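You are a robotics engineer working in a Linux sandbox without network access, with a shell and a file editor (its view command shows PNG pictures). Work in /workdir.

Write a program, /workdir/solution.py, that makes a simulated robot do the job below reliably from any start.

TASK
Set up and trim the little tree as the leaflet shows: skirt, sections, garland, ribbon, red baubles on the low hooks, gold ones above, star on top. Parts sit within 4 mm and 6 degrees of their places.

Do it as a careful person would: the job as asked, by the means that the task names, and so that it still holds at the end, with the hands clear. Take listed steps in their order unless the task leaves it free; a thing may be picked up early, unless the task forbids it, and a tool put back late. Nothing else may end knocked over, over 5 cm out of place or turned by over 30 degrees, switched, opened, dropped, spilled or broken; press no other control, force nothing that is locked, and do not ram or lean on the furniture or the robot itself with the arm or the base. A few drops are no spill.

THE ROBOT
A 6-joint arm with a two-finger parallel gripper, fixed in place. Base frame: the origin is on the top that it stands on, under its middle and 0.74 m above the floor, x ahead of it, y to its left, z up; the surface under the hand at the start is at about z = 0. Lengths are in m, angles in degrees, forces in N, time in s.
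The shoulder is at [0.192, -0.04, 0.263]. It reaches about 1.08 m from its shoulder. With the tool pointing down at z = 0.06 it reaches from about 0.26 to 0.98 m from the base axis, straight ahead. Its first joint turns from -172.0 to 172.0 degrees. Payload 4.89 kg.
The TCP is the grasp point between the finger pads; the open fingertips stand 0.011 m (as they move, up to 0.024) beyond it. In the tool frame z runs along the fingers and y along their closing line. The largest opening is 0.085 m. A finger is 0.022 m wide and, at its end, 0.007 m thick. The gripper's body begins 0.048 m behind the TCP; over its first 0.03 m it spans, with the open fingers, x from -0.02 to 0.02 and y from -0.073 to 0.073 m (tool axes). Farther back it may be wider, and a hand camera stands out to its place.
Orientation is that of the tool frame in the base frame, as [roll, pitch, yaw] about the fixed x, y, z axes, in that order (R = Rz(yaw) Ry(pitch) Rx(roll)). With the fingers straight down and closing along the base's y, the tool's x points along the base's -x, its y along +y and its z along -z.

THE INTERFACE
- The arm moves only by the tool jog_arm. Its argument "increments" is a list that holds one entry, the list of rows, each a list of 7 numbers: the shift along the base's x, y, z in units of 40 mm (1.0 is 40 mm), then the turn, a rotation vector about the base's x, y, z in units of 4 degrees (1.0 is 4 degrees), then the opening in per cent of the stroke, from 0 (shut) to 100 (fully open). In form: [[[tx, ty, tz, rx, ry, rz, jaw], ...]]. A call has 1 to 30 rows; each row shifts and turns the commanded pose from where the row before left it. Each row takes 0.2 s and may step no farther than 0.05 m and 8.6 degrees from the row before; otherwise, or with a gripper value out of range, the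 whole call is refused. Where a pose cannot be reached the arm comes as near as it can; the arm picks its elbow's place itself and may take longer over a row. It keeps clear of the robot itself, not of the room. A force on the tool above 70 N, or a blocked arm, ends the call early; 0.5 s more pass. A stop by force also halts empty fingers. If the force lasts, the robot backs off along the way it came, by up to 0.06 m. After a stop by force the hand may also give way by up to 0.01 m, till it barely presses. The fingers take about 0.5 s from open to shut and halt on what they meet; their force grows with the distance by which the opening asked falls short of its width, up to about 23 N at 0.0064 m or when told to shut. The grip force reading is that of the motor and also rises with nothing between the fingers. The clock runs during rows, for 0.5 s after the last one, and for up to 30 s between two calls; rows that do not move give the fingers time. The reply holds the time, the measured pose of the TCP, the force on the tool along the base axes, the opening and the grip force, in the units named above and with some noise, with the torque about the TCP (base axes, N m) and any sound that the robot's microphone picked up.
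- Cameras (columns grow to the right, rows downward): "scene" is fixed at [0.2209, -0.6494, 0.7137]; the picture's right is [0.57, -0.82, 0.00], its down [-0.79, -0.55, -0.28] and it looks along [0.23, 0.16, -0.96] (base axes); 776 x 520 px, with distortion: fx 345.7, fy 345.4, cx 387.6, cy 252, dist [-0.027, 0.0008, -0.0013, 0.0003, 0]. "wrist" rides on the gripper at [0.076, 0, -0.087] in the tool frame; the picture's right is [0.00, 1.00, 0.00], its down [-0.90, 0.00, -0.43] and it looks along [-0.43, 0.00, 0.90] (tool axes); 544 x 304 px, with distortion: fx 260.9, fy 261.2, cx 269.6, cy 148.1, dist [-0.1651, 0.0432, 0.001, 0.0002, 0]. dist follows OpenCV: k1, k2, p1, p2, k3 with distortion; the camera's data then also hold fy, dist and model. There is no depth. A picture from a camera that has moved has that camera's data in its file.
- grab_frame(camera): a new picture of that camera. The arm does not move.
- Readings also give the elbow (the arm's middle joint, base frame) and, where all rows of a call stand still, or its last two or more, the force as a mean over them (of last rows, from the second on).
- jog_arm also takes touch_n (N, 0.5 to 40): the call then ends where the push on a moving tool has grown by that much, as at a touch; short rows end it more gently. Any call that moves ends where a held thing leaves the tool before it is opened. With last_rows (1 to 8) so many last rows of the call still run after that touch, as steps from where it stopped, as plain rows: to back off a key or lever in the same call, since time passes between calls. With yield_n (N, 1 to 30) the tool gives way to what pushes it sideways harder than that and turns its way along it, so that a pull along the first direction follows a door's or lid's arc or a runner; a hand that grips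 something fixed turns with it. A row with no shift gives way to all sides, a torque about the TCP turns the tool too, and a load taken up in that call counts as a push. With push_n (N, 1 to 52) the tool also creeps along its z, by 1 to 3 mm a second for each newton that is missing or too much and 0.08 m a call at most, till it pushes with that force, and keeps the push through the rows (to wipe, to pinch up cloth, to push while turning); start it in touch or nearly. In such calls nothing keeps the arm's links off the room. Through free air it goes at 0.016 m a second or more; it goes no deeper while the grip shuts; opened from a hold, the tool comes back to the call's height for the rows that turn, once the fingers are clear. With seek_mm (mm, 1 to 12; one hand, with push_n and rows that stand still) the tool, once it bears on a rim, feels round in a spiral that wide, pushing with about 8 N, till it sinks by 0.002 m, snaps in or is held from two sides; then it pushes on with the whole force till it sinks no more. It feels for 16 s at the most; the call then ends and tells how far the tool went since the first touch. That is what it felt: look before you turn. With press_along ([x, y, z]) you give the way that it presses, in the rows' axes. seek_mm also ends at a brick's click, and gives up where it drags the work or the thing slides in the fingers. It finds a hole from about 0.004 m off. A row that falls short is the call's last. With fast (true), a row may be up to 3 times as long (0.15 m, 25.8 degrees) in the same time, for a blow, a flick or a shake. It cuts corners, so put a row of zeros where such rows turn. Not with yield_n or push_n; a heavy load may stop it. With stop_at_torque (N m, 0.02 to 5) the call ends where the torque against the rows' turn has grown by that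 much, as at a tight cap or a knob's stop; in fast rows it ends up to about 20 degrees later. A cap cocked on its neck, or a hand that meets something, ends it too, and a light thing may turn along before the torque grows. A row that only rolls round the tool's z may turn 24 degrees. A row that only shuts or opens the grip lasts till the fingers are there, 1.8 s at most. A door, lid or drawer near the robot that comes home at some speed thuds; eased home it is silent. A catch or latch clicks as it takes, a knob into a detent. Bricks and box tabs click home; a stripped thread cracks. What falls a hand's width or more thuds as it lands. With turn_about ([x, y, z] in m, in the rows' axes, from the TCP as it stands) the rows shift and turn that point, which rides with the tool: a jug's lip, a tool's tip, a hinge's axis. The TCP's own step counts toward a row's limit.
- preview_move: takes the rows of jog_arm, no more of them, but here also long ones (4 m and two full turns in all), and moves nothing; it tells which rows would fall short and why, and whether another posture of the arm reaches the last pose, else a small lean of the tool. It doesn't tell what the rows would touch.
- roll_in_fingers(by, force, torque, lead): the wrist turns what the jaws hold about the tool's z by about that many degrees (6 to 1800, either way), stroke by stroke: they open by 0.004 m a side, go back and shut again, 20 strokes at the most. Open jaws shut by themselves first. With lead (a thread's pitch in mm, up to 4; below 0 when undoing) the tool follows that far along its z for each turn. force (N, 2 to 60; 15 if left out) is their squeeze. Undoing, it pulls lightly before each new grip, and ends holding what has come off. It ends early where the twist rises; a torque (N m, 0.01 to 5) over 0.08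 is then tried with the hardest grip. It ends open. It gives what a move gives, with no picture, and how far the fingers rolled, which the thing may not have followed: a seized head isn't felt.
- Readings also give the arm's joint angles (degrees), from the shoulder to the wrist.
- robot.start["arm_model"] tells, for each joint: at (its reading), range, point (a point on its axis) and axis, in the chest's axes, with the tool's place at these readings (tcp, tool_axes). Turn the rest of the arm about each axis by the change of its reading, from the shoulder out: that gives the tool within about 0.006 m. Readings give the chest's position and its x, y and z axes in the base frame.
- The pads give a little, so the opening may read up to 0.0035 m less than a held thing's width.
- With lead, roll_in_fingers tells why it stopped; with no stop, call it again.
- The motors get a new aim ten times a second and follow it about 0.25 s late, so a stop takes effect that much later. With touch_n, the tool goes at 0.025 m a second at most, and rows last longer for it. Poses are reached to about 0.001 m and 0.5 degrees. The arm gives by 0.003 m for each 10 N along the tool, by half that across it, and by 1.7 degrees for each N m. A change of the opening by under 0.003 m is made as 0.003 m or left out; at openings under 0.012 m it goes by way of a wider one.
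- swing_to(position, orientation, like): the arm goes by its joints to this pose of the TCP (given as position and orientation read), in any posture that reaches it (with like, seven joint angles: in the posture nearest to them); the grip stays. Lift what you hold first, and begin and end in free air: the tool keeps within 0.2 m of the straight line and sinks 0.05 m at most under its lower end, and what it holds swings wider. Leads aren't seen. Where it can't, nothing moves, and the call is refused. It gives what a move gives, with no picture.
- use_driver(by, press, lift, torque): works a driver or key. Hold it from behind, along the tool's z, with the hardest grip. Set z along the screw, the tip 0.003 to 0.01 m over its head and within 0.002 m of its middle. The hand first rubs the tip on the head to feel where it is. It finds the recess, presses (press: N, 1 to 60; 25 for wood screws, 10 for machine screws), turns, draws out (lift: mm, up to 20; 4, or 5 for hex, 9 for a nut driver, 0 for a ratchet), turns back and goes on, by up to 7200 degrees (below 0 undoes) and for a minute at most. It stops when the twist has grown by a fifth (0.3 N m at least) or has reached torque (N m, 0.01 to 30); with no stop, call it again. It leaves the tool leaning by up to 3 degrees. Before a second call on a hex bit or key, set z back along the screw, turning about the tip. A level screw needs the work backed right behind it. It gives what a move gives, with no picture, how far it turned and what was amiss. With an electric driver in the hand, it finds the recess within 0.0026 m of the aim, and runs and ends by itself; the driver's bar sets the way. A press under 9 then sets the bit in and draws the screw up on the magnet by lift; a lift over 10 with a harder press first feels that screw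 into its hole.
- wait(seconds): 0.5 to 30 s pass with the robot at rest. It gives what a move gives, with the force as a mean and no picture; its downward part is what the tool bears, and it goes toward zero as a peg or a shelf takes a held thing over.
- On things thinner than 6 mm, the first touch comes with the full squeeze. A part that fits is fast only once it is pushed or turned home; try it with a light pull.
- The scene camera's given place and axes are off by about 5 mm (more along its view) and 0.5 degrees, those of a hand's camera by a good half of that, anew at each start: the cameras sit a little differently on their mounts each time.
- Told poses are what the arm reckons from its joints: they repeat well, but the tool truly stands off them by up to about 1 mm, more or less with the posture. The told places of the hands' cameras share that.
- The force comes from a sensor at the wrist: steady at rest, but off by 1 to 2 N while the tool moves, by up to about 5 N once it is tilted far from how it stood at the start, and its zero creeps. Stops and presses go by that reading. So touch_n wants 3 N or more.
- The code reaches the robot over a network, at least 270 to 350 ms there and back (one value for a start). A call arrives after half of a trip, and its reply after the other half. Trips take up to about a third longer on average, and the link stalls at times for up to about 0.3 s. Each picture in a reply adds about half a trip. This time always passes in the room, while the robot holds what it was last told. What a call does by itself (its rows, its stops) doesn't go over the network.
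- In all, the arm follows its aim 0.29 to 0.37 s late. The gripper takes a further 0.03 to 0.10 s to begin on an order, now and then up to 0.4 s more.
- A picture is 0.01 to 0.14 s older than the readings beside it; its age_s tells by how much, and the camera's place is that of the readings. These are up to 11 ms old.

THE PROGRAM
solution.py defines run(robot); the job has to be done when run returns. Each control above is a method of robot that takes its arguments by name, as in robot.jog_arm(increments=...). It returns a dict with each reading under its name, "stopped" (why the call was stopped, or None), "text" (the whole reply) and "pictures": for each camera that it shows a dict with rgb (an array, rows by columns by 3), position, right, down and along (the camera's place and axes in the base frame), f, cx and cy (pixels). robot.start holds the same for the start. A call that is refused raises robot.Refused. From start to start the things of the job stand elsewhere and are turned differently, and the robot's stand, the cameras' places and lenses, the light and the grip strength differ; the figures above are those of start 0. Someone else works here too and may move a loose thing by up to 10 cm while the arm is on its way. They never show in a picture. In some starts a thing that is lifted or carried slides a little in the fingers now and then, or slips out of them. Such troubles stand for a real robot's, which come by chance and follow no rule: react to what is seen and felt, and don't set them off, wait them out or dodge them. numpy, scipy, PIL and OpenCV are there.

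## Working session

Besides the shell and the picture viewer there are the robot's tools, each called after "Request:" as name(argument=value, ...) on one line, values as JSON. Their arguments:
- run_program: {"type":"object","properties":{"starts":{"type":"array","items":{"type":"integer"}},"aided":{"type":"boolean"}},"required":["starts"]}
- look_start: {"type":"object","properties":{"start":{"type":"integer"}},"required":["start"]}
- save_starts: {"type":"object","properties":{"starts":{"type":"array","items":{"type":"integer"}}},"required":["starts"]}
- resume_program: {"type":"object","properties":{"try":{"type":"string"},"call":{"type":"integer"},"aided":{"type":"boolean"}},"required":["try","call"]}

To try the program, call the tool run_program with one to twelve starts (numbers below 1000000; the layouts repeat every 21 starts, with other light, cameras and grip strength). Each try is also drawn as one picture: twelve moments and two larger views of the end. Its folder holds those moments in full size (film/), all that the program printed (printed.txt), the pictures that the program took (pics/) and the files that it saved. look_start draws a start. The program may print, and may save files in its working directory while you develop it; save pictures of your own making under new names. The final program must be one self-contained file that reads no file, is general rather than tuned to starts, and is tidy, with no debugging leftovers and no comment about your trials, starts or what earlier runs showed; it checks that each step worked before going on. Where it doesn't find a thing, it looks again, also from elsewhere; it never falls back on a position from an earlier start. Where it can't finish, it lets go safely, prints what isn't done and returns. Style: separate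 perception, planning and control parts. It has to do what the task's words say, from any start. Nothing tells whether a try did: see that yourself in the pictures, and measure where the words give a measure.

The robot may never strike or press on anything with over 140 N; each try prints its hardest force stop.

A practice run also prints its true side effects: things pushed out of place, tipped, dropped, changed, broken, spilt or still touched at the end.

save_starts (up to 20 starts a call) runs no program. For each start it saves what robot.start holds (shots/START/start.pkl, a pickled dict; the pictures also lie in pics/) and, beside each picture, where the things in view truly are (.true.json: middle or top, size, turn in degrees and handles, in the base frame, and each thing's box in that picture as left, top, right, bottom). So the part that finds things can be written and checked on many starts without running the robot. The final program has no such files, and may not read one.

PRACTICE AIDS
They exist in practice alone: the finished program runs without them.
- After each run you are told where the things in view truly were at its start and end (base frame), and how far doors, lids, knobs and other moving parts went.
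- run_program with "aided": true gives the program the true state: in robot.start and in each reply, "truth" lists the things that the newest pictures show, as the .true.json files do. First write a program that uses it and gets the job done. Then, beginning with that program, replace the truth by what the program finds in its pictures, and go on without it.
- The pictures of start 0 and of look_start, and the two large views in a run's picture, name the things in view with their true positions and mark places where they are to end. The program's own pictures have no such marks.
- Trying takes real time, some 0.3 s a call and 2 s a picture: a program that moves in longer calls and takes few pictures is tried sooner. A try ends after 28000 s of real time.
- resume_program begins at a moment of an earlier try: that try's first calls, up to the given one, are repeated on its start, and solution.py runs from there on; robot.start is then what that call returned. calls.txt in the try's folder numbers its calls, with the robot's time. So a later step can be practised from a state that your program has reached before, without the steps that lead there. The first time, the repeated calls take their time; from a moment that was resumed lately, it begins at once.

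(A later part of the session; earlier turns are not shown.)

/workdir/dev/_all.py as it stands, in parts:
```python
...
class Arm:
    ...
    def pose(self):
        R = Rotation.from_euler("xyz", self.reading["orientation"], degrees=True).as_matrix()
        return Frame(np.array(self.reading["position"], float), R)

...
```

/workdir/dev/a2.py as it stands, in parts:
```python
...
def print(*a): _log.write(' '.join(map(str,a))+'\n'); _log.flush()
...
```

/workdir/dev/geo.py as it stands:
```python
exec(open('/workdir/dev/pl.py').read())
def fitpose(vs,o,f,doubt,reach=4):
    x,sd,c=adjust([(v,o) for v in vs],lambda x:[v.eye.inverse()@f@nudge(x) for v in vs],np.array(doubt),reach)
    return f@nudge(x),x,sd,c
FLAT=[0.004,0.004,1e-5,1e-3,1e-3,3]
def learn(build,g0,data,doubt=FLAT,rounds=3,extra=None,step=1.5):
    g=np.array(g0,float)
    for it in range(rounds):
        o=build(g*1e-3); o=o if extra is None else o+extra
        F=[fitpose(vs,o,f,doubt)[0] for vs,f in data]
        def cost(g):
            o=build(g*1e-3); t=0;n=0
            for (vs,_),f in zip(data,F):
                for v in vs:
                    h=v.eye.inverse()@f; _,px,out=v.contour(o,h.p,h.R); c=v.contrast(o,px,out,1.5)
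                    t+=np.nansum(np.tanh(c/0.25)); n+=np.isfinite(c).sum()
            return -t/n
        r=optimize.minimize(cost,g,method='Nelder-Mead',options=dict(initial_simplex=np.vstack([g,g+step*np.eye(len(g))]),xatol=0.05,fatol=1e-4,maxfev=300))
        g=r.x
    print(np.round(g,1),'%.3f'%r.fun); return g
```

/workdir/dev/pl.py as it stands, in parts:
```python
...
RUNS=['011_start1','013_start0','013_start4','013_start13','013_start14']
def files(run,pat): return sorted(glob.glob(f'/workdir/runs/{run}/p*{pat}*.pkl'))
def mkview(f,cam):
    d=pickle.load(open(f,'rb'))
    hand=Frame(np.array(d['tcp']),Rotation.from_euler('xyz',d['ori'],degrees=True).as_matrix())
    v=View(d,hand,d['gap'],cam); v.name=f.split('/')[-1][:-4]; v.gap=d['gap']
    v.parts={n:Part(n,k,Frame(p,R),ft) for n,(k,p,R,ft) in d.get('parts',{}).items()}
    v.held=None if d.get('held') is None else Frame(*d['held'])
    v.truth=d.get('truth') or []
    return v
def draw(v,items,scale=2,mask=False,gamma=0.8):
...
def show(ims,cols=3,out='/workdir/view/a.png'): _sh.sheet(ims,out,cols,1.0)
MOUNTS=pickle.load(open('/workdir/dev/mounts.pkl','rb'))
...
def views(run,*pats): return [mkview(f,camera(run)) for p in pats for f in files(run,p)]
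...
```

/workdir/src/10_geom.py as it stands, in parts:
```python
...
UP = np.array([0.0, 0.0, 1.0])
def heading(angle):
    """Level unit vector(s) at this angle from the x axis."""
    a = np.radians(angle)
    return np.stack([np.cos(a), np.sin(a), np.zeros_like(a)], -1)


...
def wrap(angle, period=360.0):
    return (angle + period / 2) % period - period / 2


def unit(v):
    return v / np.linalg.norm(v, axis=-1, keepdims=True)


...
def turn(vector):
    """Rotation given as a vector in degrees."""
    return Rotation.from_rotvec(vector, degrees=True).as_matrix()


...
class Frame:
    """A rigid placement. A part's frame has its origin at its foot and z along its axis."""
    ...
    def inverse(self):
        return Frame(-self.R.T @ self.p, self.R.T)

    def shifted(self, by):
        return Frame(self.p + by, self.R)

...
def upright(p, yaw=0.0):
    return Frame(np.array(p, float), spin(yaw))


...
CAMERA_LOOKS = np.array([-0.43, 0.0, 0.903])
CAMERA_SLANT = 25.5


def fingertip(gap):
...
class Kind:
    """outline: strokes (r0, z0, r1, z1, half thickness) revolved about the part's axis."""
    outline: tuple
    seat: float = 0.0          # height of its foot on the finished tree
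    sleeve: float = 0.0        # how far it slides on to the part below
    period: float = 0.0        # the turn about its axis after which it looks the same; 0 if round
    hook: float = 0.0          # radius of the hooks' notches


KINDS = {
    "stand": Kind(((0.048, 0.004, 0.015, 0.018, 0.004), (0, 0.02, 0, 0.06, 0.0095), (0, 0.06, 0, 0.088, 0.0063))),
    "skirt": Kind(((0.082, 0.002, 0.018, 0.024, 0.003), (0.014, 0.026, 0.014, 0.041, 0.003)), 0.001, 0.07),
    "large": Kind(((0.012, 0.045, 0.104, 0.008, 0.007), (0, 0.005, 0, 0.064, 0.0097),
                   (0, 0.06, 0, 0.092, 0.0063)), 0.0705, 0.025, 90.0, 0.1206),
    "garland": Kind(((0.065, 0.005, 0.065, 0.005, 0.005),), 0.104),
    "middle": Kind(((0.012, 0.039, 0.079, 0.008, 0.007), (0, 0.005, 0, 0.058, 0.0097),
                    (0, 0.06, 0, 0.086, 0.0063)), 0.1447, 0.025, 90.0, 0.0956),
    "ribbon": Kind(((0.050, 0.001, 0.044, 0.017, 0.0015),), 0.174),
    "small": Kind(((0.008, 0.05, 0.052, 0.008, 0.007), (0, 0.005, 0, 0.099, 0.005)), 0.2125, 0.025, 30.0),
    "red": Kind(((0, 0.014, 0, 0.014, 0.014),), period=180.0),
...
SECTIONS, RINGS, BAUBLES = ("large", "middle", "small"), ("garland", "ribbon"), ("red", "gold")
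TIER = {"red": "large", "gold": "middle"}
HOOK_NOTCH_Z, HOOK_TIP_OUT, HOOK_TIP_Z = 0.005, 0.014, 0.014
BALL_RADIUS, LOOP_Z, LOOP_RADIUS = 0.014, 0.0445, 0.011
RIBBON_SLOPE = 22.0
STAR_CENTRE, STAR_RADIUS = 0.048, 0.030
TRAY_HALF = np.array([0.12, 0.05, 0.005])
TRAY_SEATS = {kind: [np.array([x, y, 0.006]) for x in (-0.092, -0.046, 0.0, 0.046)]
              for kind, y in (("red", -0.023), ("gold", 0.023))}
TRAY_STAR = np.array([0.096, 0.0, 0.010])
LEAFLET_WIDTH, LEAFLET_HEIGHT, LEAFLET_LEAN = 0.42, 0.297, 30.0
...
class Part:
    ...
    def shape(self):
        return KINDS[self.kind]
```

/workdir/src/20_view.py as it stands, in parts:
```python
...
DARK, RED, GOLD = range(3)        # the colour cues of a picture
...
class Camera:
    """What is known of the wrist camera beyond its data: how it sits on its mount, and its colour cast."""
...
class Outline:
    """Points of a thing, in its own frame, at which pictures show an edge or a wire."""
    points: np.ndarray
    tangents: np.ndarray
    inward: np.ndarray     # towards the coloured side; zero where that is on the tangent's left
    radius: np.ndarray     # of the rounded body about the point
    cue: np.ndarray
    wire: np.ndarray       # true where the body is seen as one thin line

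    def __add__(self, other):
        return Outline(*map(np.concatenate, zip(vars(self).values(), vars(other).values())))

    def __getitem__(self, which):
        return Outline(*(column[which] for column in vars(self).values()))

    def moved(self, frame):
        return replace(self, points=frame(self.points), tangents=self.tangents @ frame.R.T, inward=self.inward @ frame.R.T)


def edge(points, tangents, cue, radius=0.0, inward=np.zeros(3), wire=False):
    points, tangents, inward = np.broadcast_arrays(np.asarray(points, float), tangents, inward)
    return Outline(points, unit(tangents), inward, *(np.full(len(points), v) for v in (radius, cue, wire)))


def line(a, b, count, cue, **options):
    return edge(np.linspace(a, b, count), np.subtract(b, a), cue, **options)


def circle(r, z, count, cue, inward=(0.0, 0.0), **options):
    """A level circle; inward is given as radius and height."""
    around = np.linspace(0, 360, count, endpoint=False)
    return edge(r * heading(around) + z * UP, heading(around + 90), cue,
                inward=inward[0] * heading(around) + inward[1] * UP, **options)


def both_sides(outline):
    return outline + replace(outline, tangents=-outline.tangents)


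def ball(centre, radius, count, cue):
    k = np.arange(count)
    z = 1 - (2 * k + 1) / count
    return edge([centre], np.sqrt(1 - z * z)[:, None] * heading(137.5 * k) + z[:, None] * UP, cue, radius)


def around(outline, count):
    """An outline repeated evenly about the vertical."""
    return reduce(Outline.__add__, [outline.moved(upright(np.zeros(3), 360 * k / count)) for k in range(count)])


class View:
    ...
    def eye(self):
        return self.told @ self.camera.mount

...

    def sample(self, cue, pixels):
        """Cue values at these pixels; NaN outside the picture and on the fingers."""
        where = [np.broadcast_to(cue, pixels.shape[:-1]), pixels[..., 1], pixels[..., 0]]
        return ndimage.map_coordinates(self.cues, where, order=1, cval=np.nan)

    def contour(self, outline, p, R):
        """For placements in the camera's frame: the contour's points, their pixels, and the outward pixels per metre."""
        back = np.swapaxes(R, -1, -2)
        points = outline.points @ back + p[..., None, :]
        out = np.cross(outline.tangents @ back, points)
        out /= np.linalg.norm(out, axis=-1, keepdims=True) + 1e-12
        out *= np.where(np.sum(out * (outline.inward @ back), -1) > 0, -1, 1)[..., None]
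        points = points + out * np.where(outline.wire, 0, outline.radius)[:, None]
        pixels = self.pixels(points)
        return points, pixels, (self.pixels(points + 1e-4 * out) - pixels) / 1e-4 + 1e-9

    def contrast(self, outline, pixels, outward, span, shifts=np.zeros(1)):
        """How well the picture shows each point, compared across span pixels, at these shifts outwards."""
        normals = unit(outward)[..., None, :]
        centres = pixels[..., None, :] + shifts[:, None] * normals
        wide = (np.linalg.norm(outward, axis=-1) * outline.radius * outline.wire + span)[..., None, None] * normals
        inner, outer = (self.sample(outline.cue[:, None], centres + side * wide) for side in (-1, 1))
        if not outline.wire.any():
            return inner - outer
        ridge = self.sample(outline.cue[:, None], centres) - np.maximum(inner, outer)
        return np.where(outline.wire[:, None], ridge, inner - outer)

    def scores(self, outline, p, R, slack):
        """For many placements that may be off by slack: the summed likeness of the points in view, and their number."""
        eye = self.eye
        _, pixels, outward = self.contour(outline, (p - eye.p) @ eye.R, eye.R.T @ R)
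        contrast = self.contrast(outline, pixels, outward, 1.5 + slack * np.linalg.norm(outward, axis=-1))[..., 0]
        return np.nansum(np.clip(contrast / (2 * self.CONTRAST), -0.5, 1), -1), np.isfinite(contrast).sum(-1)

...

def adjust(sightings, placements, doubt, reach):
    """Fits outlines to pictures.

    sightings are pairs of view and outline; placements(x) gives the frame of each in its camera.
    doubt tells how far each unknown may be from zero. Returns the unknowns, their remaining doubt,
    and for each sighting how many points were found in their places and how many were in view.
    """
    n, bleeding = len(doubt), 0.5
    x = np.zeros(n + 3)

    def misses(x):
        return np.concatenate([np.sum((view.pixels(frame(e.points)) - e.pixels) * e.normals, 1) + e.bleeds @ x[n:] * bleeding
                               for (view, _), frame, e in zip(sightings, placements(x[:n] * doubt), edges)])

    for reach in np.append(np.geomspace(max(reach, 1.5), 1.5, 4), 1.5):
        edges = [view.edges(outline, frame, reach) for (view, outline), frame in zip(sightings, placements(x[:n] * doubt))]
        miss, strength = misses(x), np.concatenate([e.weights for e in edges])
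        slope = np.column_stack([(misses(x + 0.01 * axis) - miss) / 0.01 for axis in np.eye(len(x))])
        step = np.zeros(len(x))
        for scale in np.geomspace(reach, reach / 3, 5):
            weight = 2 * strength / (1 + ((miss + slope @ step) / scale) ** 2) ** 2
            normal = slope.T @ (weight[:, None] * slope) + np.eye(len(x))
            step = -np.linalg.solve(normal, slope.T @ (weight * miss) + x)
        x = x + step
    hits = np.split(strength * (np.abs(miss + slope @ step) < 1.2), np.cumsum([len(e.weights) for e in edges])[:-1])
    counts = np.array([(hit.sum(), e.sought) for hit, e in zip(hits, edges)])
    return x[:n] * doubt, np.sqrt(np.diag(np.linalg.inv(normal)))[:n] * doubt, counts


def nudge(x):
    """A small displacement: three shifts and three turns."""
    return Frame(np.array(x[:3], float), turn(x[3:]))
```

View /workdir/view/a.png

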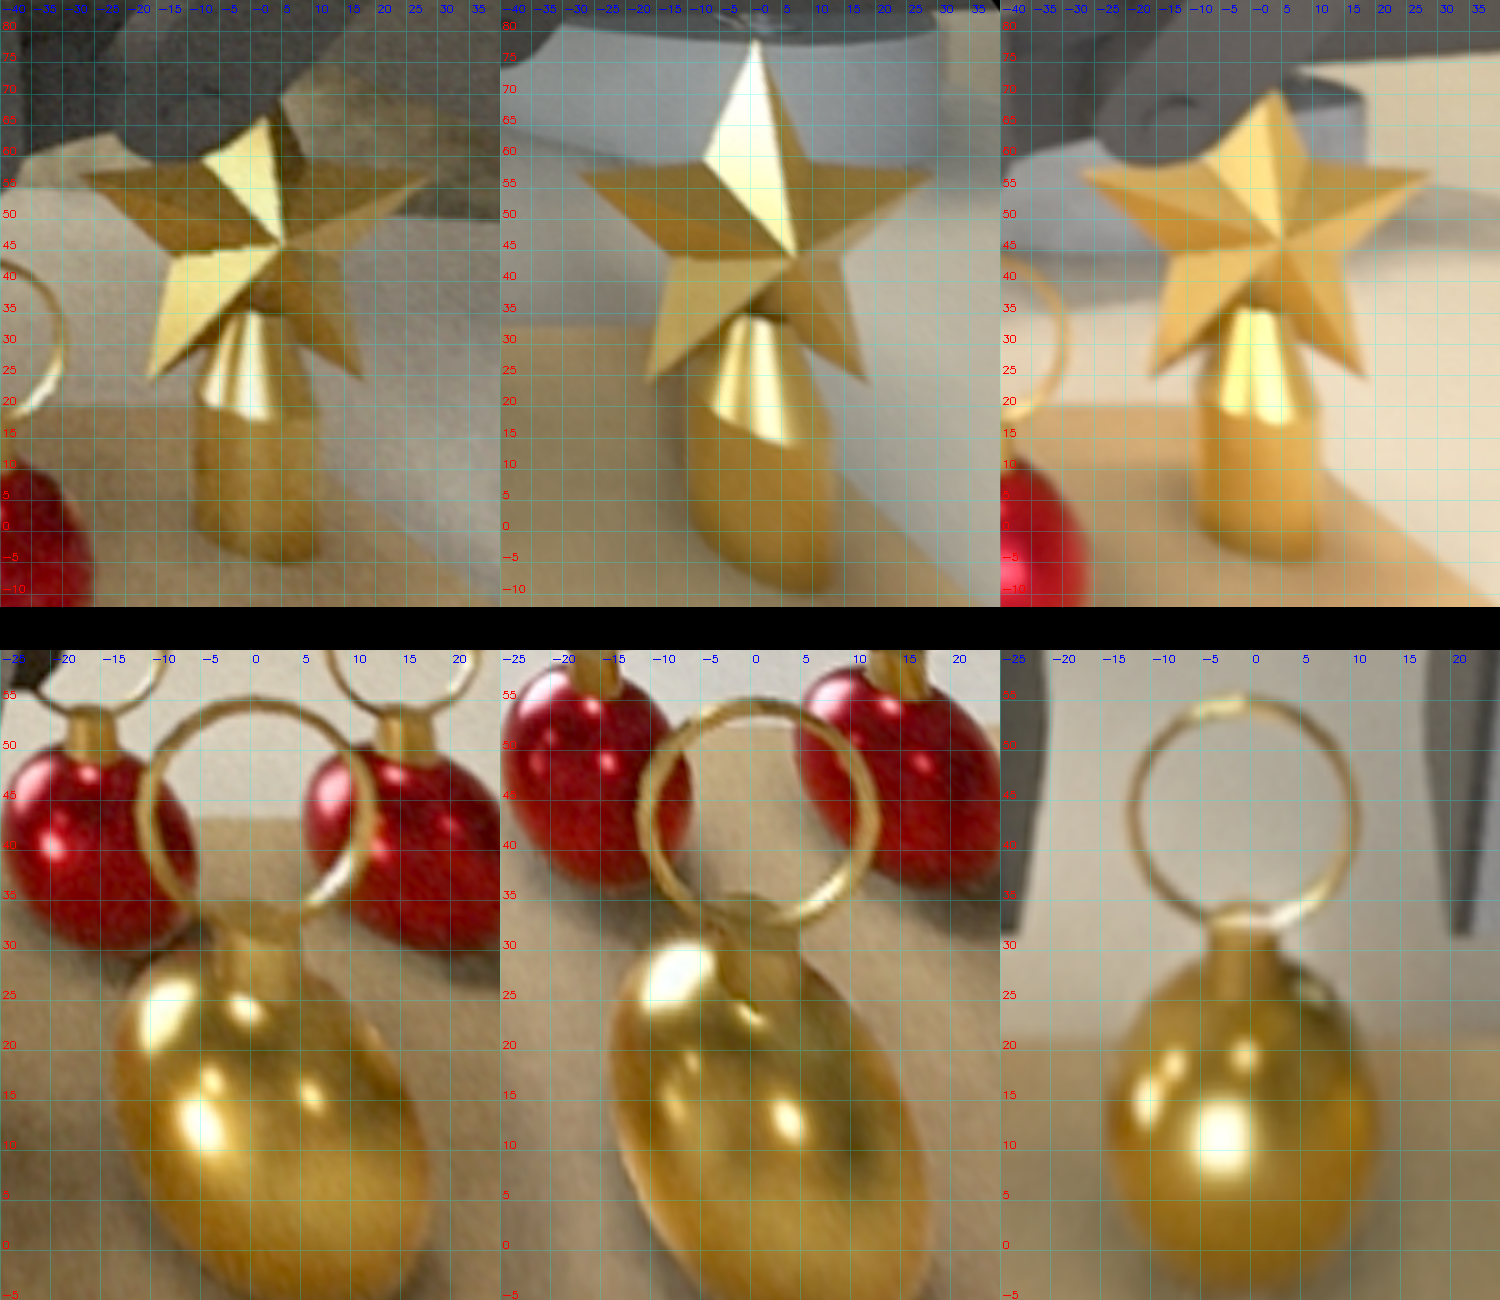

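```bash
cd /workdir && python3 - <<'EOF'
s=open('/workdir/src/20_view.py').read()
s=s.replace('''    radius: np.ndarray     # of the rounded body about the point
''','''    blunt: np.ndarray      # sine of half the angle between the faces that meet there
    radius: np.ndarray     # of the rounded body about the point
''')
s=s.replace('''def edge(points, tangents, cue, radius=0.0, inward=np.zeros(3), wire=False):
    points, tangents, inward = np.broadcast_arrays(np.asarray(points, float), tangents, inward)
    return Outline(points, unit(tangents), inward, *(np.full(len(points), v) for v in (radius, cue, wire)))
''','''def edge(points, tangents, cue, radius=0.0, inward=np.zeros(3), blunt=0.0, wire=False):
    points, tangents, inward = np.broadcast_arrays(np.asarray(points, float), unit(np.asarray(tangents, float)), inward)
    inward = unit(inward - np.sum(inward * tangents, 1, keepdims=True) * tangents) if inward.any() else inward
    return Outline(points, tangents, inward, *(np.full(len(points), v) for v in (blunt, radius, cue, wire)))
''')
s=s.replace('''    return edge(np.linspace(a, b, count), np.subtract(b, a), cue, **options)''','''    return edge(np.linspace(a, b, 2 * count + 1)[1::2], np.subtract(b, a), cue, **options)''')
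s=s.replace('''        out *= np.where(np.sum(out * (outline.inward @ back), -1) > 0, -1, 1)[..., None]
        points = points + out * np.where(outline.wire, 0, outline.radius)[:, None]
        pixels = self.pixels(points)
        return points, pixels, (self.pixels(points + 1e-4 * out) - pixels) / 1e-4 + 1e-9
''','''        facing = np.sum(out * (outline.inward @ back), -1)
        out[facing > 0] *= -1
        points = points + out * np.where(outline.wire, 0, outline.radius)[:, None]
        pixels = self.pixels(points)
        outward = (self.pixels(points + 1e-4 * out) - pixels) / 1e-4 + 1e-9
        pixels[np.abs(facing) < outline.blunt] = -1e4
        return points, pixels, outward
''')
open('/workdir/src/20_view.py','w').write(s)
s=open('/workdir/src/10_geom.py').read()
s=s.replace("90.0, 0.1206)","90.0, 0.120)").replace("90.0, 0.0956)","90.0, 0.095)")
s=s.replace("Kind(((0.065, 0.005, 0.065, 0.005, 0.005),), 0.104)","Kind(((0.064, 0.005, 0.064, 0.005, 0.005),), 0.104)")
s=s.replace("0.2125, 0.025, 30.0)","0.2125, 0.025, 360 / 13)")
s=s.replace("HOOK_TIP_Z = 0.005, 0.014, 0.014","HOOK_TIP_Z = 0.0042, 0.014, 0.0145").replace("0.014, 0.0445, 0.011","0.014, 0.044, 0.011")
open('/workdir/src/10_geom.py','w').write(s)
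EOF
cat > src/22_outlines.py <<'EOF'


def hook_outline(shape):
    notch = np.array([shape.hook, 0, HOOK_NOTCH_Z])
    ends = notch + [-0.012, 0, 0.0042], np.array([shape.hook + HOOK_TIP_OUT, 0, HOOK_TIP_Z])
    return line(ends[0], notch, 5, GOLD, radius=0.0013, wire=True) + line(notch, ends[1], 7, GOLD, radius=0.0013, wire=True)


def star_outline():
    """Five points with a ridge on either face, on a sleeve."""
    tip, corner, bulge = np.array([STAR_RADIUS, 0, 0]), 0.0143 * heading(36.0), 0.006 * UP
    point = line(tip, corner, 4, GOLD, inward=-tip, blunt=0.45) + line(tip, bulge, 4, GOLD, inward=-tip, blunt=0.85)
    point += point.moved(Frame(np.zeros(3), turn([180, 0, 0])))
    upright_star = Frame(STAR_CENTRE * UP, turn([0, -90, 0]) @ turn([90, 0, 0]))
    return around(point, 5).moved(upright_star) + both_sides(line(0.002 * UP, 0.021 * UP, 5, GOLD, radius=0.009))


def tray_outline():
    """The tray's four sides, each with its upper and lower edge."""
    corners = TRAY_HALF * np.array([(1, 1, 1), (-1, 1, 1), (-1, -1, 1), (1, -1, 1), (1, 1, 1)])
    sides = [line(a + level * UP, b + level * UP, int(np.linalg.norm(b - a) / 0.014), GOLD,
                  inward=-unit((a + b) * [1, 1, 0]) - np.sign(level) * UP, blunt=0.707)
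             for a, b in zip(corners, corners[1:]) for level in (-TRAY_HALF[2], TRAY_HALF[2])]
    return reduce(Outline.__add__, sides)


@cache
def outline_of(kind):
    """The outline by which a thing is measured."""
    if kind == "stand":
        return circle(0.0518, 0.005, 60, DARK, (-1, 0))
    if kind == "skirt":
        return (circle(0.064, 0.0115, 60, DARK, (-1, -0.3), blunt=0.2) + circle(0.0852, 0.003, 40, RED, (-1, 0.4), blunt=0.2)
                + circle(0.0115, 0.044, 20, DARK, (-1, 0)))
    if kind == "garland":
        return both_sides(circle(0.064, 0.005, 47, RED, radius=0.0043))
    if kind == "ribbon":
        return circle(0.0515, 0.0, 50, GOLD, (-0.37, 0.93), blunt=0.15) + circle(0.044, 0.018, 50, GOLD, (0.37, -0.93), blunt=0.15)
    if kind == "small":
        tip = np.array([0.054, 0, 0.0105])
        branch = edge([tip], heading(np.array([50.0, 90, 130])), DARK, 0.0049)
        branch += both_sides(line(tip, tip + [-0.012, 0, 0.004], 2, DARK, radius=0.0049))
        return around(branch, 13) + both_sides(line(0.08 * UP, 0.103 * UP, 6, DARK, radius=0.005))
    if kind in SECTIONS:
        return around(hook_outline(KINDS[kind]), 4)
    if kind in BAUBLES:
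        loop = circle(LOOP_RADIUS, 0.0, 32, GOLD, radius=0.0008, wire=True).moved(Frame(LOOP_Z * UP, turn([90, 0, 0])))
        return ball(BALL_RADIUS * UP, BALL_RADIUS, 40, RED if kind == "red" else GOLD) + loop[loop.points[:, 2] > 0.035]
    return star_outline() if kind == "star" else tray_outline()


@cache
def bulk_of(kind):
    """A rougher outline by which a thing is sought."""
    if kind in SECTIONS:
        return circle({"large": 0.098, "middle": 0.074, "small": 0.047}[kind], 0.012, 37, DARK, (-1, 0))
    if kind == "garland":
        return circle(0.064, 0.005, 31, RED, radius=0.005, wire=True)
    if kind == "ribbon":
        return circle(0.048, 0.009, 31, GOLD, radius=0.006, wire=True)
    if kind in BAUBLES:
        return ball(BALL_RADIUS * UP, BALL_RADIUS, 16, RED if kind == "red" else GOLD)
    return outline_of(kind)[::2]
EOF
cat > dev/t.py <<'EOF'
exec(open('/workdir/dev/geo.py').read())
data=[]
for r in RUNS:
    vs=views(r,'00[23]','ribbon_far','ribbon_pre'); data.append((vs[1:],vs[-1].parts['ribbon'].frame))
def rib(g): return circle(g[0], g[1], 50, GOLD, (-0.37, 0.93), blunt=0.15) + circle(g[2], g[3], 50, GOLD, (0.37, -0.93), blunt=0.15)
learn(rib,[51.5,0,44,18],data,step=1)
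data=[(views(r,'red?_held','gold?_held','star_far','star_pre')[-2:],None) for r in RUNS[:3]]
data=[(vs,upright(vs[-1].parts['star'].frame.p-vs[-1].parts['star'].frame.R@TRAY_STAR,vs[-1].parts['star'].frame.yaw)) for vs,_ in data if vs]
def pockets(g): return reduce(Outline.__add__,[circle(g[0],g[1],16,DARK,(-1,0)).moved(upright([g[2]+k*g[3],y*g[4],0])) for k in range(4) for y in (-1,1)])
data2=[]
for r in RUNS[:3]:
    vs=views(r,'gold?_far','star_far','star_pre','end'); f=views(r,'003')[0].parts['star'].frame
    data2.append((vs,upright(f.p-f.R@TRAY_STAR,f.yaw)))
learn(pockets,[9.5,10,-92,46,23],data2,extra=outline_of('tray'),step=0.7)
ims=[]
for r,pat,names in ((0,'002',['tray','ribbon','star','red1','gold2','middle','small','skirt','garland','stand']),(0,'071',['tray','star','gold1','gold2','gold3']),(0,'095',['tray','star']),(1,'ribbon_far',['ribbon','small','star']),(2,'red1_pre',['red1','red2','gold1','skirt','tray']),(2,'small_far',['small','tray'])):
    v=views(RUNS[r],pat)[0]; f=v.parts['star'].frame; v.parts['tray']=Part('tray','tray',upright(f.p-f.R@TRAY_STAR,f.yaw))
    ims.append(draw(v,[(outline_of(v.parts[n].kind),v.parts[n].frame.shifted(MOUNTS[RUNS[r]][1])) for n in names],1.7,mask=True))
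show(ims,2)
EOF
python3 dev/t.py
```

```text
[51.5 -0.6 43.8 18.1] -0.426
[  9.6   9.6 -92.3  46.   23.1] -0.466
```

View /workdir/view/a.png

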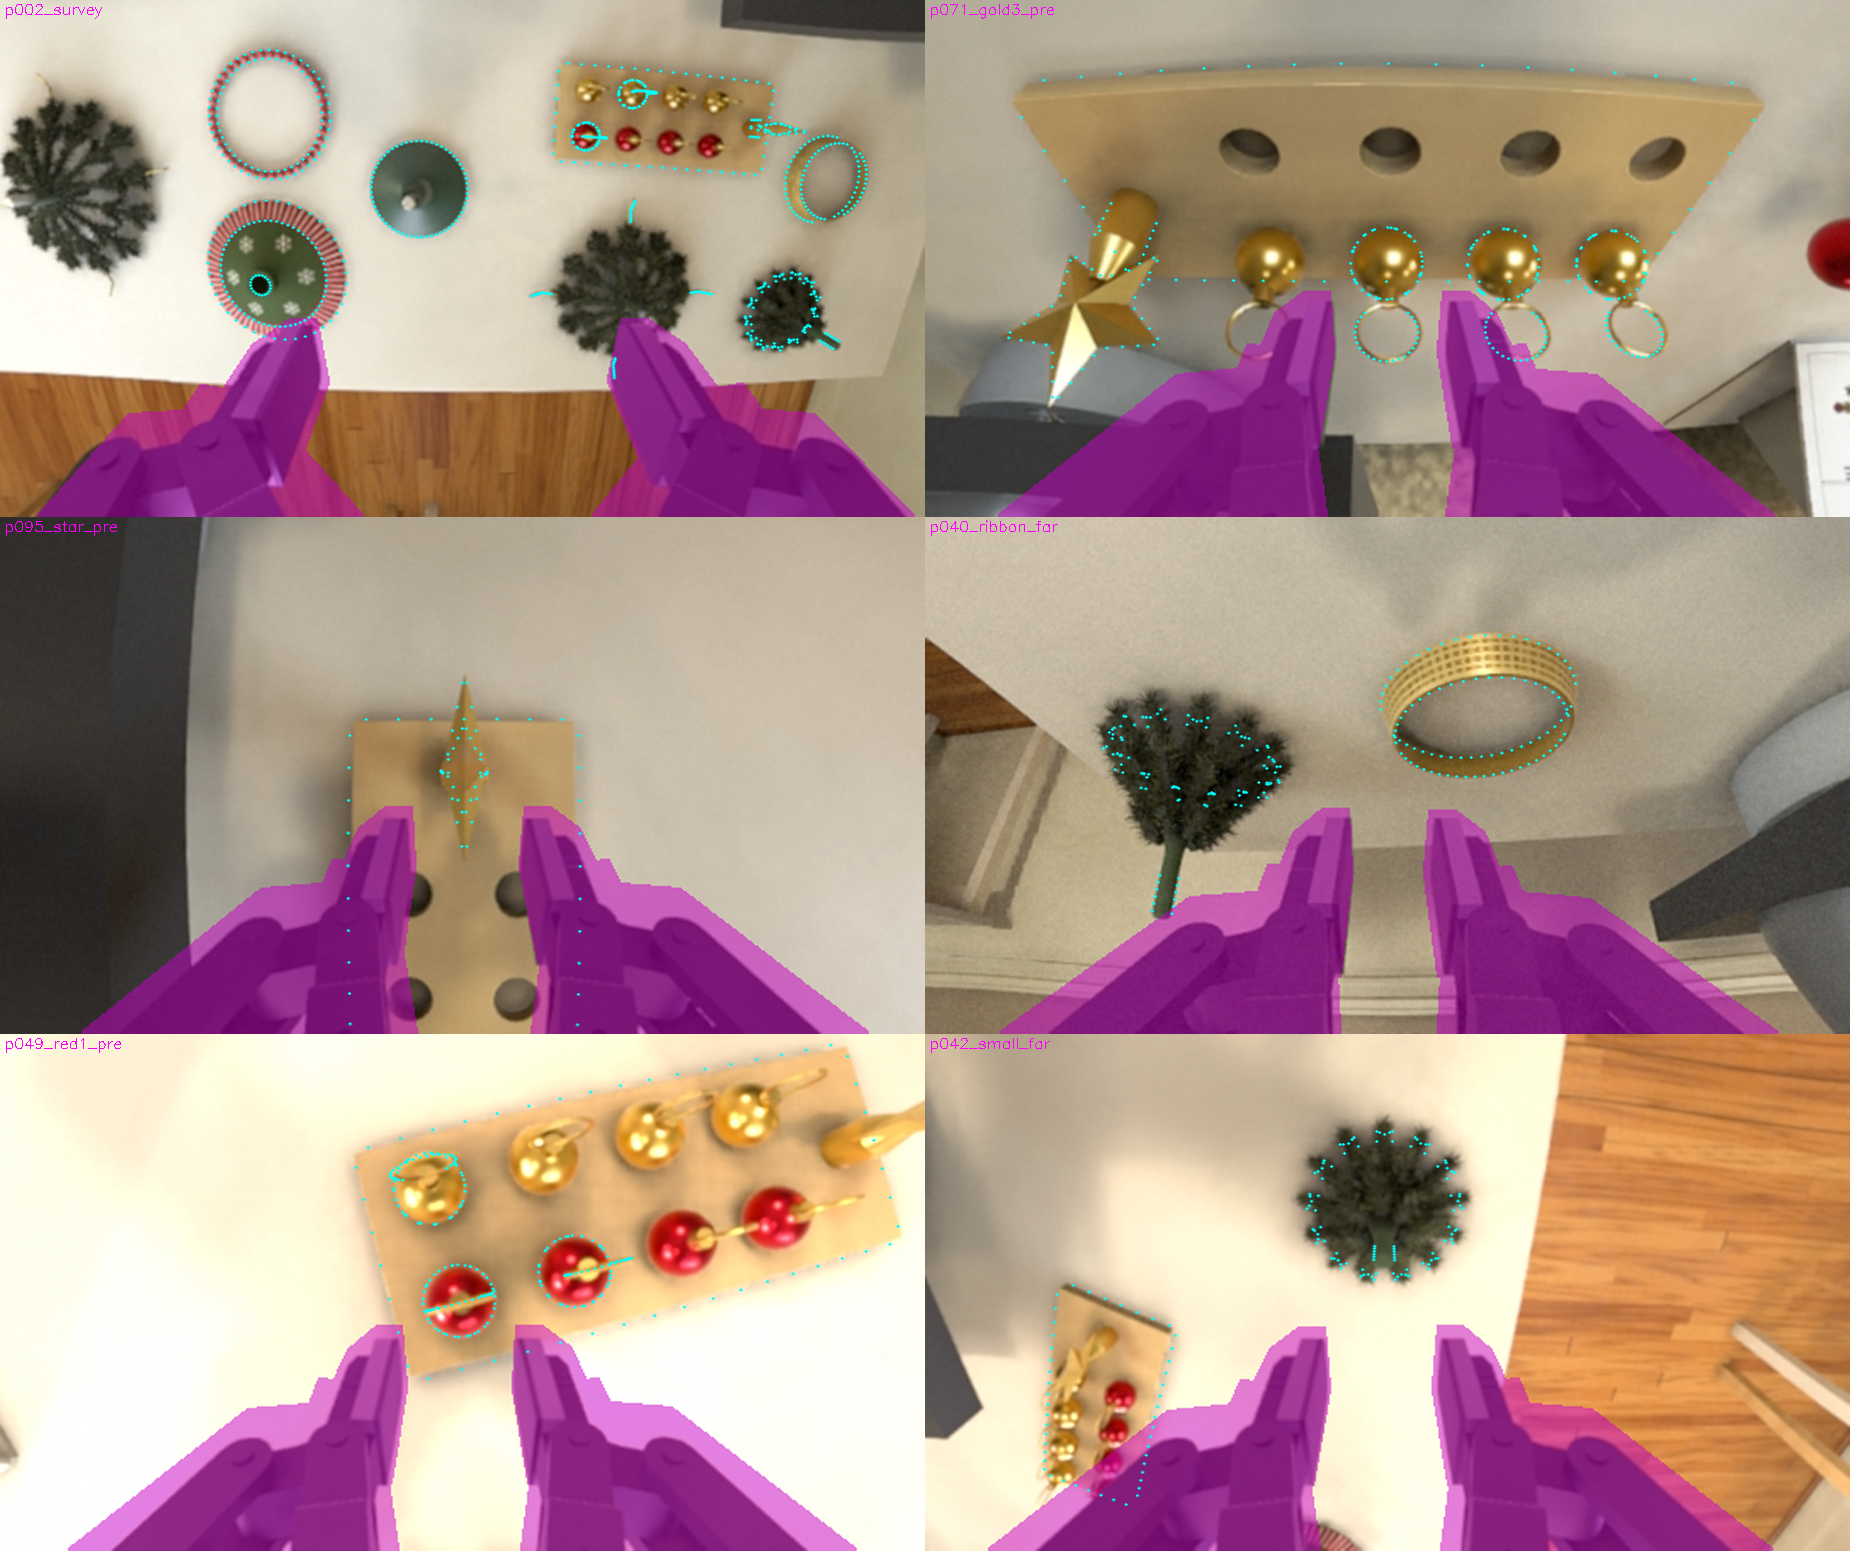

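```bash
cd /workdir && python3 - <<'EOF'
s=open('/workdir/src/20_view.py').read()
s=s.replace("def adjust(sightings, placements, doubt, reach):","def adjust(sightings, placements, doubt, reach, start=0.0):")
s=s.replace("    x = np.zeros(n + 3)\n","    x = np.append(start / doubt, np.zeros(3))\n")
open('/workdir/src/20_view.py','w').write(s)
s=open('/workdir/src/22_outlines.py').read()
s=s.replace('''def tray_outline():
    """The tray's four sides, each with its upper and lower edge."""''','''def tray_sides():
    """The tray's four sides, each with its upper and lower edge."""''')
s=s.replace('''    return star_outline() if kind == "star" else tray_outline()
''','''    return star_outline()


def tray_outline(empty=()):
    """The tray with a ball in each pocket, but for those of the baubles named."""
    pocket = circle(0.0096, 0.0096 - TRAY_SEATS["red"][0][2], 16, DARK, (-1, 0))
    return reduce(Outline.__add__, [(pocket if f"{kind} bauble {k + 1}" in empty else bulk_of(kind)).moved(Frame(seat))
                                    for kind in BAUBLES for k, seat in enumerate(TRAY_SEATS[kind])], tray_sides())
''')
s=s.replace('''    return outline_of(kind)[::2]''','''    return (tray_sides() if kind == "tray" else outline_of(kind))[::2]''')
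open('/workdir/src/22_outlines.py','w').write(s)
EOF
cat > src/24_find.py <<'EOF'


@dataclass(frozen=True)
class Fix:
    """Where a thing was measured, and how well."""
    frame: Frame
    hits: float            # points of its outline found in their places
    sought: float          # points in view

    @property
    def share(self):
        return self.hits / max(self.sought, 1)


def doubts(x, y, z, about_x, about_y, about_z):
    """How far a placement may be off: shifts in millimetres and turns in degrees."""
    return np.maximum([x / 1000, y / 1000, z / 1000, about_x, about_y, about_z], 1e-6)


def likeness(views, outline, p, R, slack):
    """For many placements, how like the outline the pictures are there (1 at most)."""
    total, seen = np.zeros(len(p)), np.zeros(len(p))
    for view in views:
        pixels = view.pixels(view.eye.inverse()(p))
        near = np.flatnonzero(np.all(np.abs(pixels / view.rgb.shape[1::-1] - 0.5) < 0.75, 1))
        for chunk in np.array_split(near, 1 + len(near) // 2000):
            score, count = view.scores(outline, p[chunk], R[chunk], slack)
            total[chunk] += score
            seen[chunk] += count
    return total / (seen + 0.25 * len(outline.points))


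def measure(views, outline, guess, doubt, pivot=None, draws=400):
    """Fits an outline near a guess that may be off by doubt, along and about the axes of the pivot."""
    pivot = pivot or guess
    local = pivot.inverse() @ guess
    trials = np.random.default_rng(0).normal(size=(draws, 6))
    turns = turn(trials[:, 3:] * doubt[3:])
    merit = likeness(views, outline, pivot(trials[:, :3] * doubt[:3] + turns @ local.p), pivot.R @ turns @ local.R, 0.001)
    merit -= 0.004 * np.sum(trials ** 2, 1)
    fixes = []
    for start in [np.zeros(6), *trials[np.argsort(-merit)[:3]] * doubt]:
        x, counts = adjust([(view, outline) for view in views],
                           lambda x: [view.eye.inverse() @ pivot @ nudge(x) @ local for view in views], doubt, 4, start)
        hits, sought = counts.sum(0)
        fixes.append((hits - 0.5 * np.sum((x / doubt) ** 2), Fix(pivot @ nudge(x) @ local, hits, sought)))
    return max(fixes, key=lambda item: item[0])[1]


def table_grid(centre, radius, step):
    axis = np.arange(-radius, radius + step / 2, step)
    offsets = np.stack(np.meshgrid(axis, axis, 0.0), -1).reshape(-1, 3)
    points = centre + offsets[np.linalg.norm(offsets, axis=1) <= radius]
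    return points[np.all((points[:, :2] > WORK_LOW) & (points[:, :2] < WORK_HIGH), 1)]


def peaks(views, outline, points, poses, slack, count):
    """The placements, apart from each other, at which the pictures are most like an outline."""
    p = (points[None] + np.array([pose.p for pose in poses])[:, None]).reshape(-1, 3)
    R = np.repeat([pose.R for pose in poses], len(points), 0)
    merit, found = likeness(views, outline, p, R, slack), []
    while len(found) < count and merit.max(initial=0) > 0.15:
        k = merit.argmax()
        found.append(Frame(p[k], R[k]))
        merit[(np.linalg.norm(p - p[k], axis=1) < 4 * slack) & (np.sum(R * R[k], (1, 2)) > 2.5)] = 0
    return found


def find(views, kind, centre, radius, avoid=(), outline=None):
    """The best match for a thing that stands upright within radius of a point, and not on the parts to avoid."""
    outline, bulk = outline or outline_of(kind), bulk_of(kind)
    step, yaws = (0.012, np.arange(0, 180, 10)) if kind == "tray" else (0.006, [0])
    points = table_grid(centre, radius, step)
    for part in avoid:
        points = points[np.linalg.norm((points - part.frame.p)[:, :2], axis=1) > 0.8 * part.shape.radius]
    period = 360 if kind == "tray" else KINDS[kind].period
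    fixes = []
    for frame in peaks(views, bulk, points, [upright(np.zeros(3), yaw) for yaw in yaws], step, 3):
        frame = measure(views, bulk, frame, doubts(4, 4, 0, 0, 0, 5 * (kind == "tray")), draws=100).frame
        if period:
            turns = [upright(np.zeros(3), frame.yaw + yaw) for yaw in np.arange(0, period, 180 if kind == "tray" else 1.5)]
            frame = (peaks(views, outline, table_grid(frame.p, 0.005, 0.0025), turns, 0.001, 1) + [frame])[0]
        fixes.append(measure(views, outline, frame, doubts(2, 2, 0, 0, 0, 2 * bool(period)), draws=100))
    return max(fixes, key=lambda fix: fix.hits / (fix.sought + 20), default=None)
EOF
python3 - <<'EOF'
s=open('/workdir/src/20_view.py').read()
s=s.replace('''    doubt tells how far each unknown may be from zero. Returns the unknowns, their remaining doubt,
    and for each sighting how many points were found in their places and how many were in view.''','''    doubt tells how far each unknown may be from zero. Returns the unknowns, and for each sighting
    how many points were found in their places and how many were in view.''')
s=s.replace("return x[:n] * doubt, np.sqrt(np.diag(np.linalg.inv(normal)))[:n] * doubt, counts","return x[:n] * doubt, counts")
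open('/workdir/src/20_view.py','w').write(s)
s=open('/workdir/src/10_geom.py').read()
s=s.replace('''    hook: float = 0.0          # radius of the hooks' notches
''','''    hook: float = 0.0          # radius of the hooks' notches

    @property
    def radius(self):
        return max(max(r0, r1) + thick for r0, _, r1, _, thick in self.outline)
''')
s=s.replace('''CAMERA_SLANT = 25.5
''','''CAMERA_SLANT = 25.5
WORK_LOW, WORK_HIGH = np.array([-0.1, -1.15]), np.array([0.7, 0.25])     # the part of the table top that is searched
''')
open('/workdir/src/10_geom.py','w').write(s)
s=open('/workdir/dev/geo.py').read()
s=s.replace("x,sd,c=adjust","x,c=adjust").replace("x,sd,c\n","x,None,c\n")
open('/workdir/dev/geo.py','w').write(s)
EOF
cat > dev/t.py <<'EOF'
exec(open('/workdir/dev/geo.py').read())
data2=[]
for r in RUNS[:3]:
    vs=views(r,'gold?_far','star_far','star_pre','end','gold?_pre'); f=views(r,'003')[0].parts['star'].frame
    data2.append((vs,upright(f.p-f.R@TRAY_STAR,f.yaw)))
def tr(g):
    global TRAY_HALF
    TRAY_HALF=np.array([g[0],g[1],0.005]); return tray_sides().moved(upright([g[2],0,0]))
learn(tr,[119,49,0.1],data2,extra=tray_outline([f'{k} bauble {j}' for k in BAUBLES for j in range(1,5)])[len(tray_sides().points):],step=0.7)
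for run in RUNS:
    cam=Camera(); V=[mkview(f,cam) for f in files(run,'00[1-3]')]; P=V[-1].parts; f=P['star'].frame; P['tray']=Part('tray','tray',upright(f.p-f.R@TRAY_STAR,f.yaw))
    out=[]; t=time.time()
    for k in ('skirt','large','middle','stand','small','garland','ribbon','tray'):
        fx=find(V,k,np.array([0.3,-0.45,0]),0.8,outline=tray_outline() if k=='tray' else None)
        out.append(f'{k[:3]} {np.linalg.norm(fx.frame.p-P[k].frame.p)*1000:.0f} {wrap(fx.frame.yaw-P[k].frame.yaw,360 if k=="tray" else KINDS[k].period or 1e-9):.1f} {fx.share:.2f}/{fx.sought:.0f}')
        fx=find(V,k,np.array([0.3,-0.45,0]),0.8,avoid=[Part('','large' if k=='tray' else k,P[k].frame)],outline=tray_outline() if k=='tray' else None)
        out[-1]+=' (none)' if fx is None else f' ({fx.share:.2f}/{fx.sought:.0f})'
    print(run,' | '.join(out),'%.1fs'%(time.time()-t))
EOF
python3 dev/t.py
```

```text
[120.   47.8   0.5] -0.300
011_start1 ski 6 0.0 0.66/286 (0.28/57) | lar 6 -9.0 0.00/85 (0.00/24) | mid 5 0.2 0.00/119 (0.00/108) | sta 3 -0.0 0.69/180 (0.50/120) | sma 4 0.2 0.43/206 (0.12/260) | gar 3 0.0 0.74/228 (0.49/233) | rib 3 0.0 0.74/159 (none) | tra 3 -0.0 0.80/409 (0.19/179) 19.4s
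013_start0 ski 2 -0.0 0.73/291 (0.19/240) | lar 4 -1.1 0.04/90 (0.00/24) | mid 2 -0.1 0.01/115 (0.00/108) | sta 3 -0.0 0.78/180 (0.45/120) | sma 4 -0.3 0.53/206 (0.10/269) | gar 4 -0.0 0.87/236 (0.21/77) | rib 8 0.0 0.64/170 (none) | tra 3 0.0 0.57/485 (0.22/178) 18.6s
013_start4 ski 2 0.0 0.93/301 (0.21/62) | lar 2 -23.0 0.00/84 (0.00/24) | mid 2 -1.9 0.01/116 (0.00/24) | sta 3 -0.0 0.73/180 (0.47/120) | sma 2 0.4 0.46/206 (0.14/265) | gar 3 -0.0 0.83/229 (0.44/242) | rib 4 -0.0 0.66/168 (0.17/95) | tra 4 -0.0 0.78/412 (0.20/255) 18.6s
013_start13 ski 3 -0.0 0.65/277 (0.20/61) | lar 6 3.1 0.00/92 (0.00/24) | mid 5 -0.1 0.00/132 (0.00/108) | sta 1 -0.0 0.66/180 (0.41/151) | sma 3 -0.1 0.41/206 (0.13/253) | gar 1 0.0 0.72/214 (0.50/228) | rib 2 -0.0 0.58/165 (0.18/99) | tra 2 0.4 0.71/401 (0.24/174) 19.7s
013_start14 ski 4 0.0 0.90/270 (0.18/240) | lar 4 0.3 0.10/90 (0.00/24) | mid 5 -0.2 0.03/123 (0.00/119) | sta 4 0.0 0.87/180 (0.39/120) | sma 3 -0.2 0.54/206 (0.11/241) | gar 4 -0.0 0.96/226 (0.21/228) | rib 6 -0.0 0.71/188 (none) | tra 4 0.1 0.65/471 (0.25/174) 18.4s
```

```bash
cd /workdir && python3 - <<'EOF'
s=open('/workdir/src/10_geom.py').read()
s=s.replace("TRAY_HALF = np.array([0.12, 0.05, 0.005])","TRAY_HALF = np.array([0.12, 0.048, 0.005])")
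open('/workdir/src/10_geom.py','w').write(s)
s=open('/workdir/src/20_view.py').read()
old=s[s.index("        wide = (np.linalg.norm(outward"):s.index("    def scores(")]
new='''        half_width = (np.linalg.norm(outward, axis=-1) * outline.radius * outline.wire)[..., None]
        across = (half_width + np.asarray(span)[..., None])[..., None] * normals
        inner, outer = (self.sample(outline.cue[:, None], centres + side * across) for side in (-1, 1))
        if not outline.wire.any():
            return inner - outer
        ridge = self.sample(outline.cue[:, None], centres) - np.maximum(inner, outer)
        return np.where(outline.wire[:, None], ridge / np.clip(half_width / 2.5, 0.3, 1), inner - outer)

'''
s=s.replace(old,new)
open('/workdir/src/20_view.py','w').write(s)
EOF
cat > src/26_leaflet.py <<'EOF'


def matched_points(first, second):
    """Points in space of the marks that two pictures both show."""
    sift, rays = cv2.SIFT_create(contrastThreshold=0.02), []
    features = [sift.detectAndCompute(view.data["rgb"][..., 1].copy(), np.isfinite(view.cues[0]).astype(np.uint8))
                for view in (first, second)]
    if min(len(spots) for spots, _ in features) < 2:
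        return np.zeros((0, 3))
    pairs = [best for best, other in cv2.BFMatcher().knnMatch(features[0][1], features[1][1], k=2)
             if best.distance < 0.8 * other.distance]
    for view, (spots, _), which in zip((first, second), features, ("queryIdx", "trainIdx")):
        rays.append(view.rays(np.array([spots[getattr(pair, which)].pt for pair in pairs]).reshape(-1, 2)))
    base, normal = second.eye.p - first.eye.p, np.cross(*rays)
    squares = np.sum(normal ** 2, 1) + 1e-12
    along = np.sum(np.cross(base, rays[1]) * normal, 1) / squares
    sound = (np.abs(normal @ base) < 0.002 * np.sqrt(squares)) & (along > 0.1) & (squares > 0.01)
    return (first.eye.p + along[:, None] * rays[0])[sound]


def find_leaflet(views):
    """The middle of the leaflet's lower edge, with x the way that it faces; None if its print is not seen."""
    points = np.vstack([matched_points(a, b) for a, b in zip(views, views[1:])])
    points = points[(points[:, 2] > 0.012) & (points[:, 2] < LEAFLET_HEIGHT)]
    best = []
    for yaw in np.arange(-180, 180, 1.0):
        feet = points @ heading(yaw) + points[:, 2] * np.tan(np.radians(LEAFLET_LEAN))
        together = np.abs(feet[:, None] - feet) < 0.004
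        if len(feet) and together.sum(1).max() > len(best):
            best, facing = np.flatnonzero(together[together.sum(1).argmax()]), yaw
            foot = feet[best].mean()
    if len(best) < 25:
        return None
    ends = np.sort(points[best] @ heading(facing + 90))[[1, -2]]
    if np.ptp(ends) < 0.75 * LEAFLET_WIDTH:
        return None
    return upright(foot * heading(facing) + ends.mean() * heading(facing + 90), facing)
EOF
python3 - <<'EOF'
s=open('/workdir/src/20_view.py').read()
s=s.replace('''    def sample(self, cue, pixels):''','''    def rays(self, pixels):
        """The directions, in the base frame, in which these pixels look."""
        points = np.column_stack([np.zeros((len(pixels), 2)), np.ones(len(pixels))])
        for _ in range(20):
            points[:, :2] += (pixels - self.pixels(points)) / self.data["f"]
        return unit(points) @ self.eye.R.T

    def sample(self, cue, pixels):''')
open('/workdir/src/20_view.py','w').write(s)
EOF
cat > dev/t.py <<'EOF'
exec(open('/workdir/dev/geo.py').read())
ims=[]
for run in RUNS:
    V=views(run,'leaflet'); t=time.time(); pts=matched_points(*V); f=find_leaflet(V)
    print(run,[v.eye.p for v in V],len(pts),None if f is None else (f.p,f.yaw),'%.1f'%(time.time()-t))
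    if f is not None:
        g=f@Frame(np.zeros(3),turn([0,-30,0])); c=np.array([[0,-.21,0],[0,.21,0],[0,.21,.297],[0,-.21,.297],[0,-.21,0]])
        o=reduce(Outline.__add__,[line(a,b,20,0) for a,b in zip(c,c[1:])])
        ims.append(draw(V[1],[(o,g),(edge(pts,UP,0),Frame(np.zeros(3)))],1.1))
    else: ims.append(draw(V[1],[(edge(pts,UP,0),Frame(np.zeros(3)))],1.1))
show(ims)
EOF
python3 dev/t.py
```

```text
011_start1 [array([ 0.372 , -0.5495,  0.4674]), array([ 0.3719, -0.7493,  0.4669])] 401 (array([ 0.0861, -0.7381,  0.    ]), -1.0) 0.2
013_start0 [array([ 0.3642, -0.5485,  0.4635]), array([ 0.3642, -0.7474,  0.4632])] 217 (array([ 0.0972, -0.8015,  0.    ]), 3.0000000000000004) 0.2
013_start4 [array([ 0.3715, -0.5521,  0.4668]), array([ 0.372 , -0.7521,  0.4671])] 161 (array([ 0.109 , -0.7823,  0.    ]), -4.0) 0.1
013_start13 [array([ 0.3712, -0.5525,  0.4688]), array([ 0.3706, -0.7525,  0.4696])] 227 (array([ 0.1038, -0.8844,  0.    ]), -6.000000000000001) 0.1
013_start14 [array([ 0.3676, -0.5479,  0.4625]), array([ 0.3678, -0.7491,  0.4629])] 193 (array([ 0.1178, -0.785 ,  0.    ]), -1.0) 0.1
```

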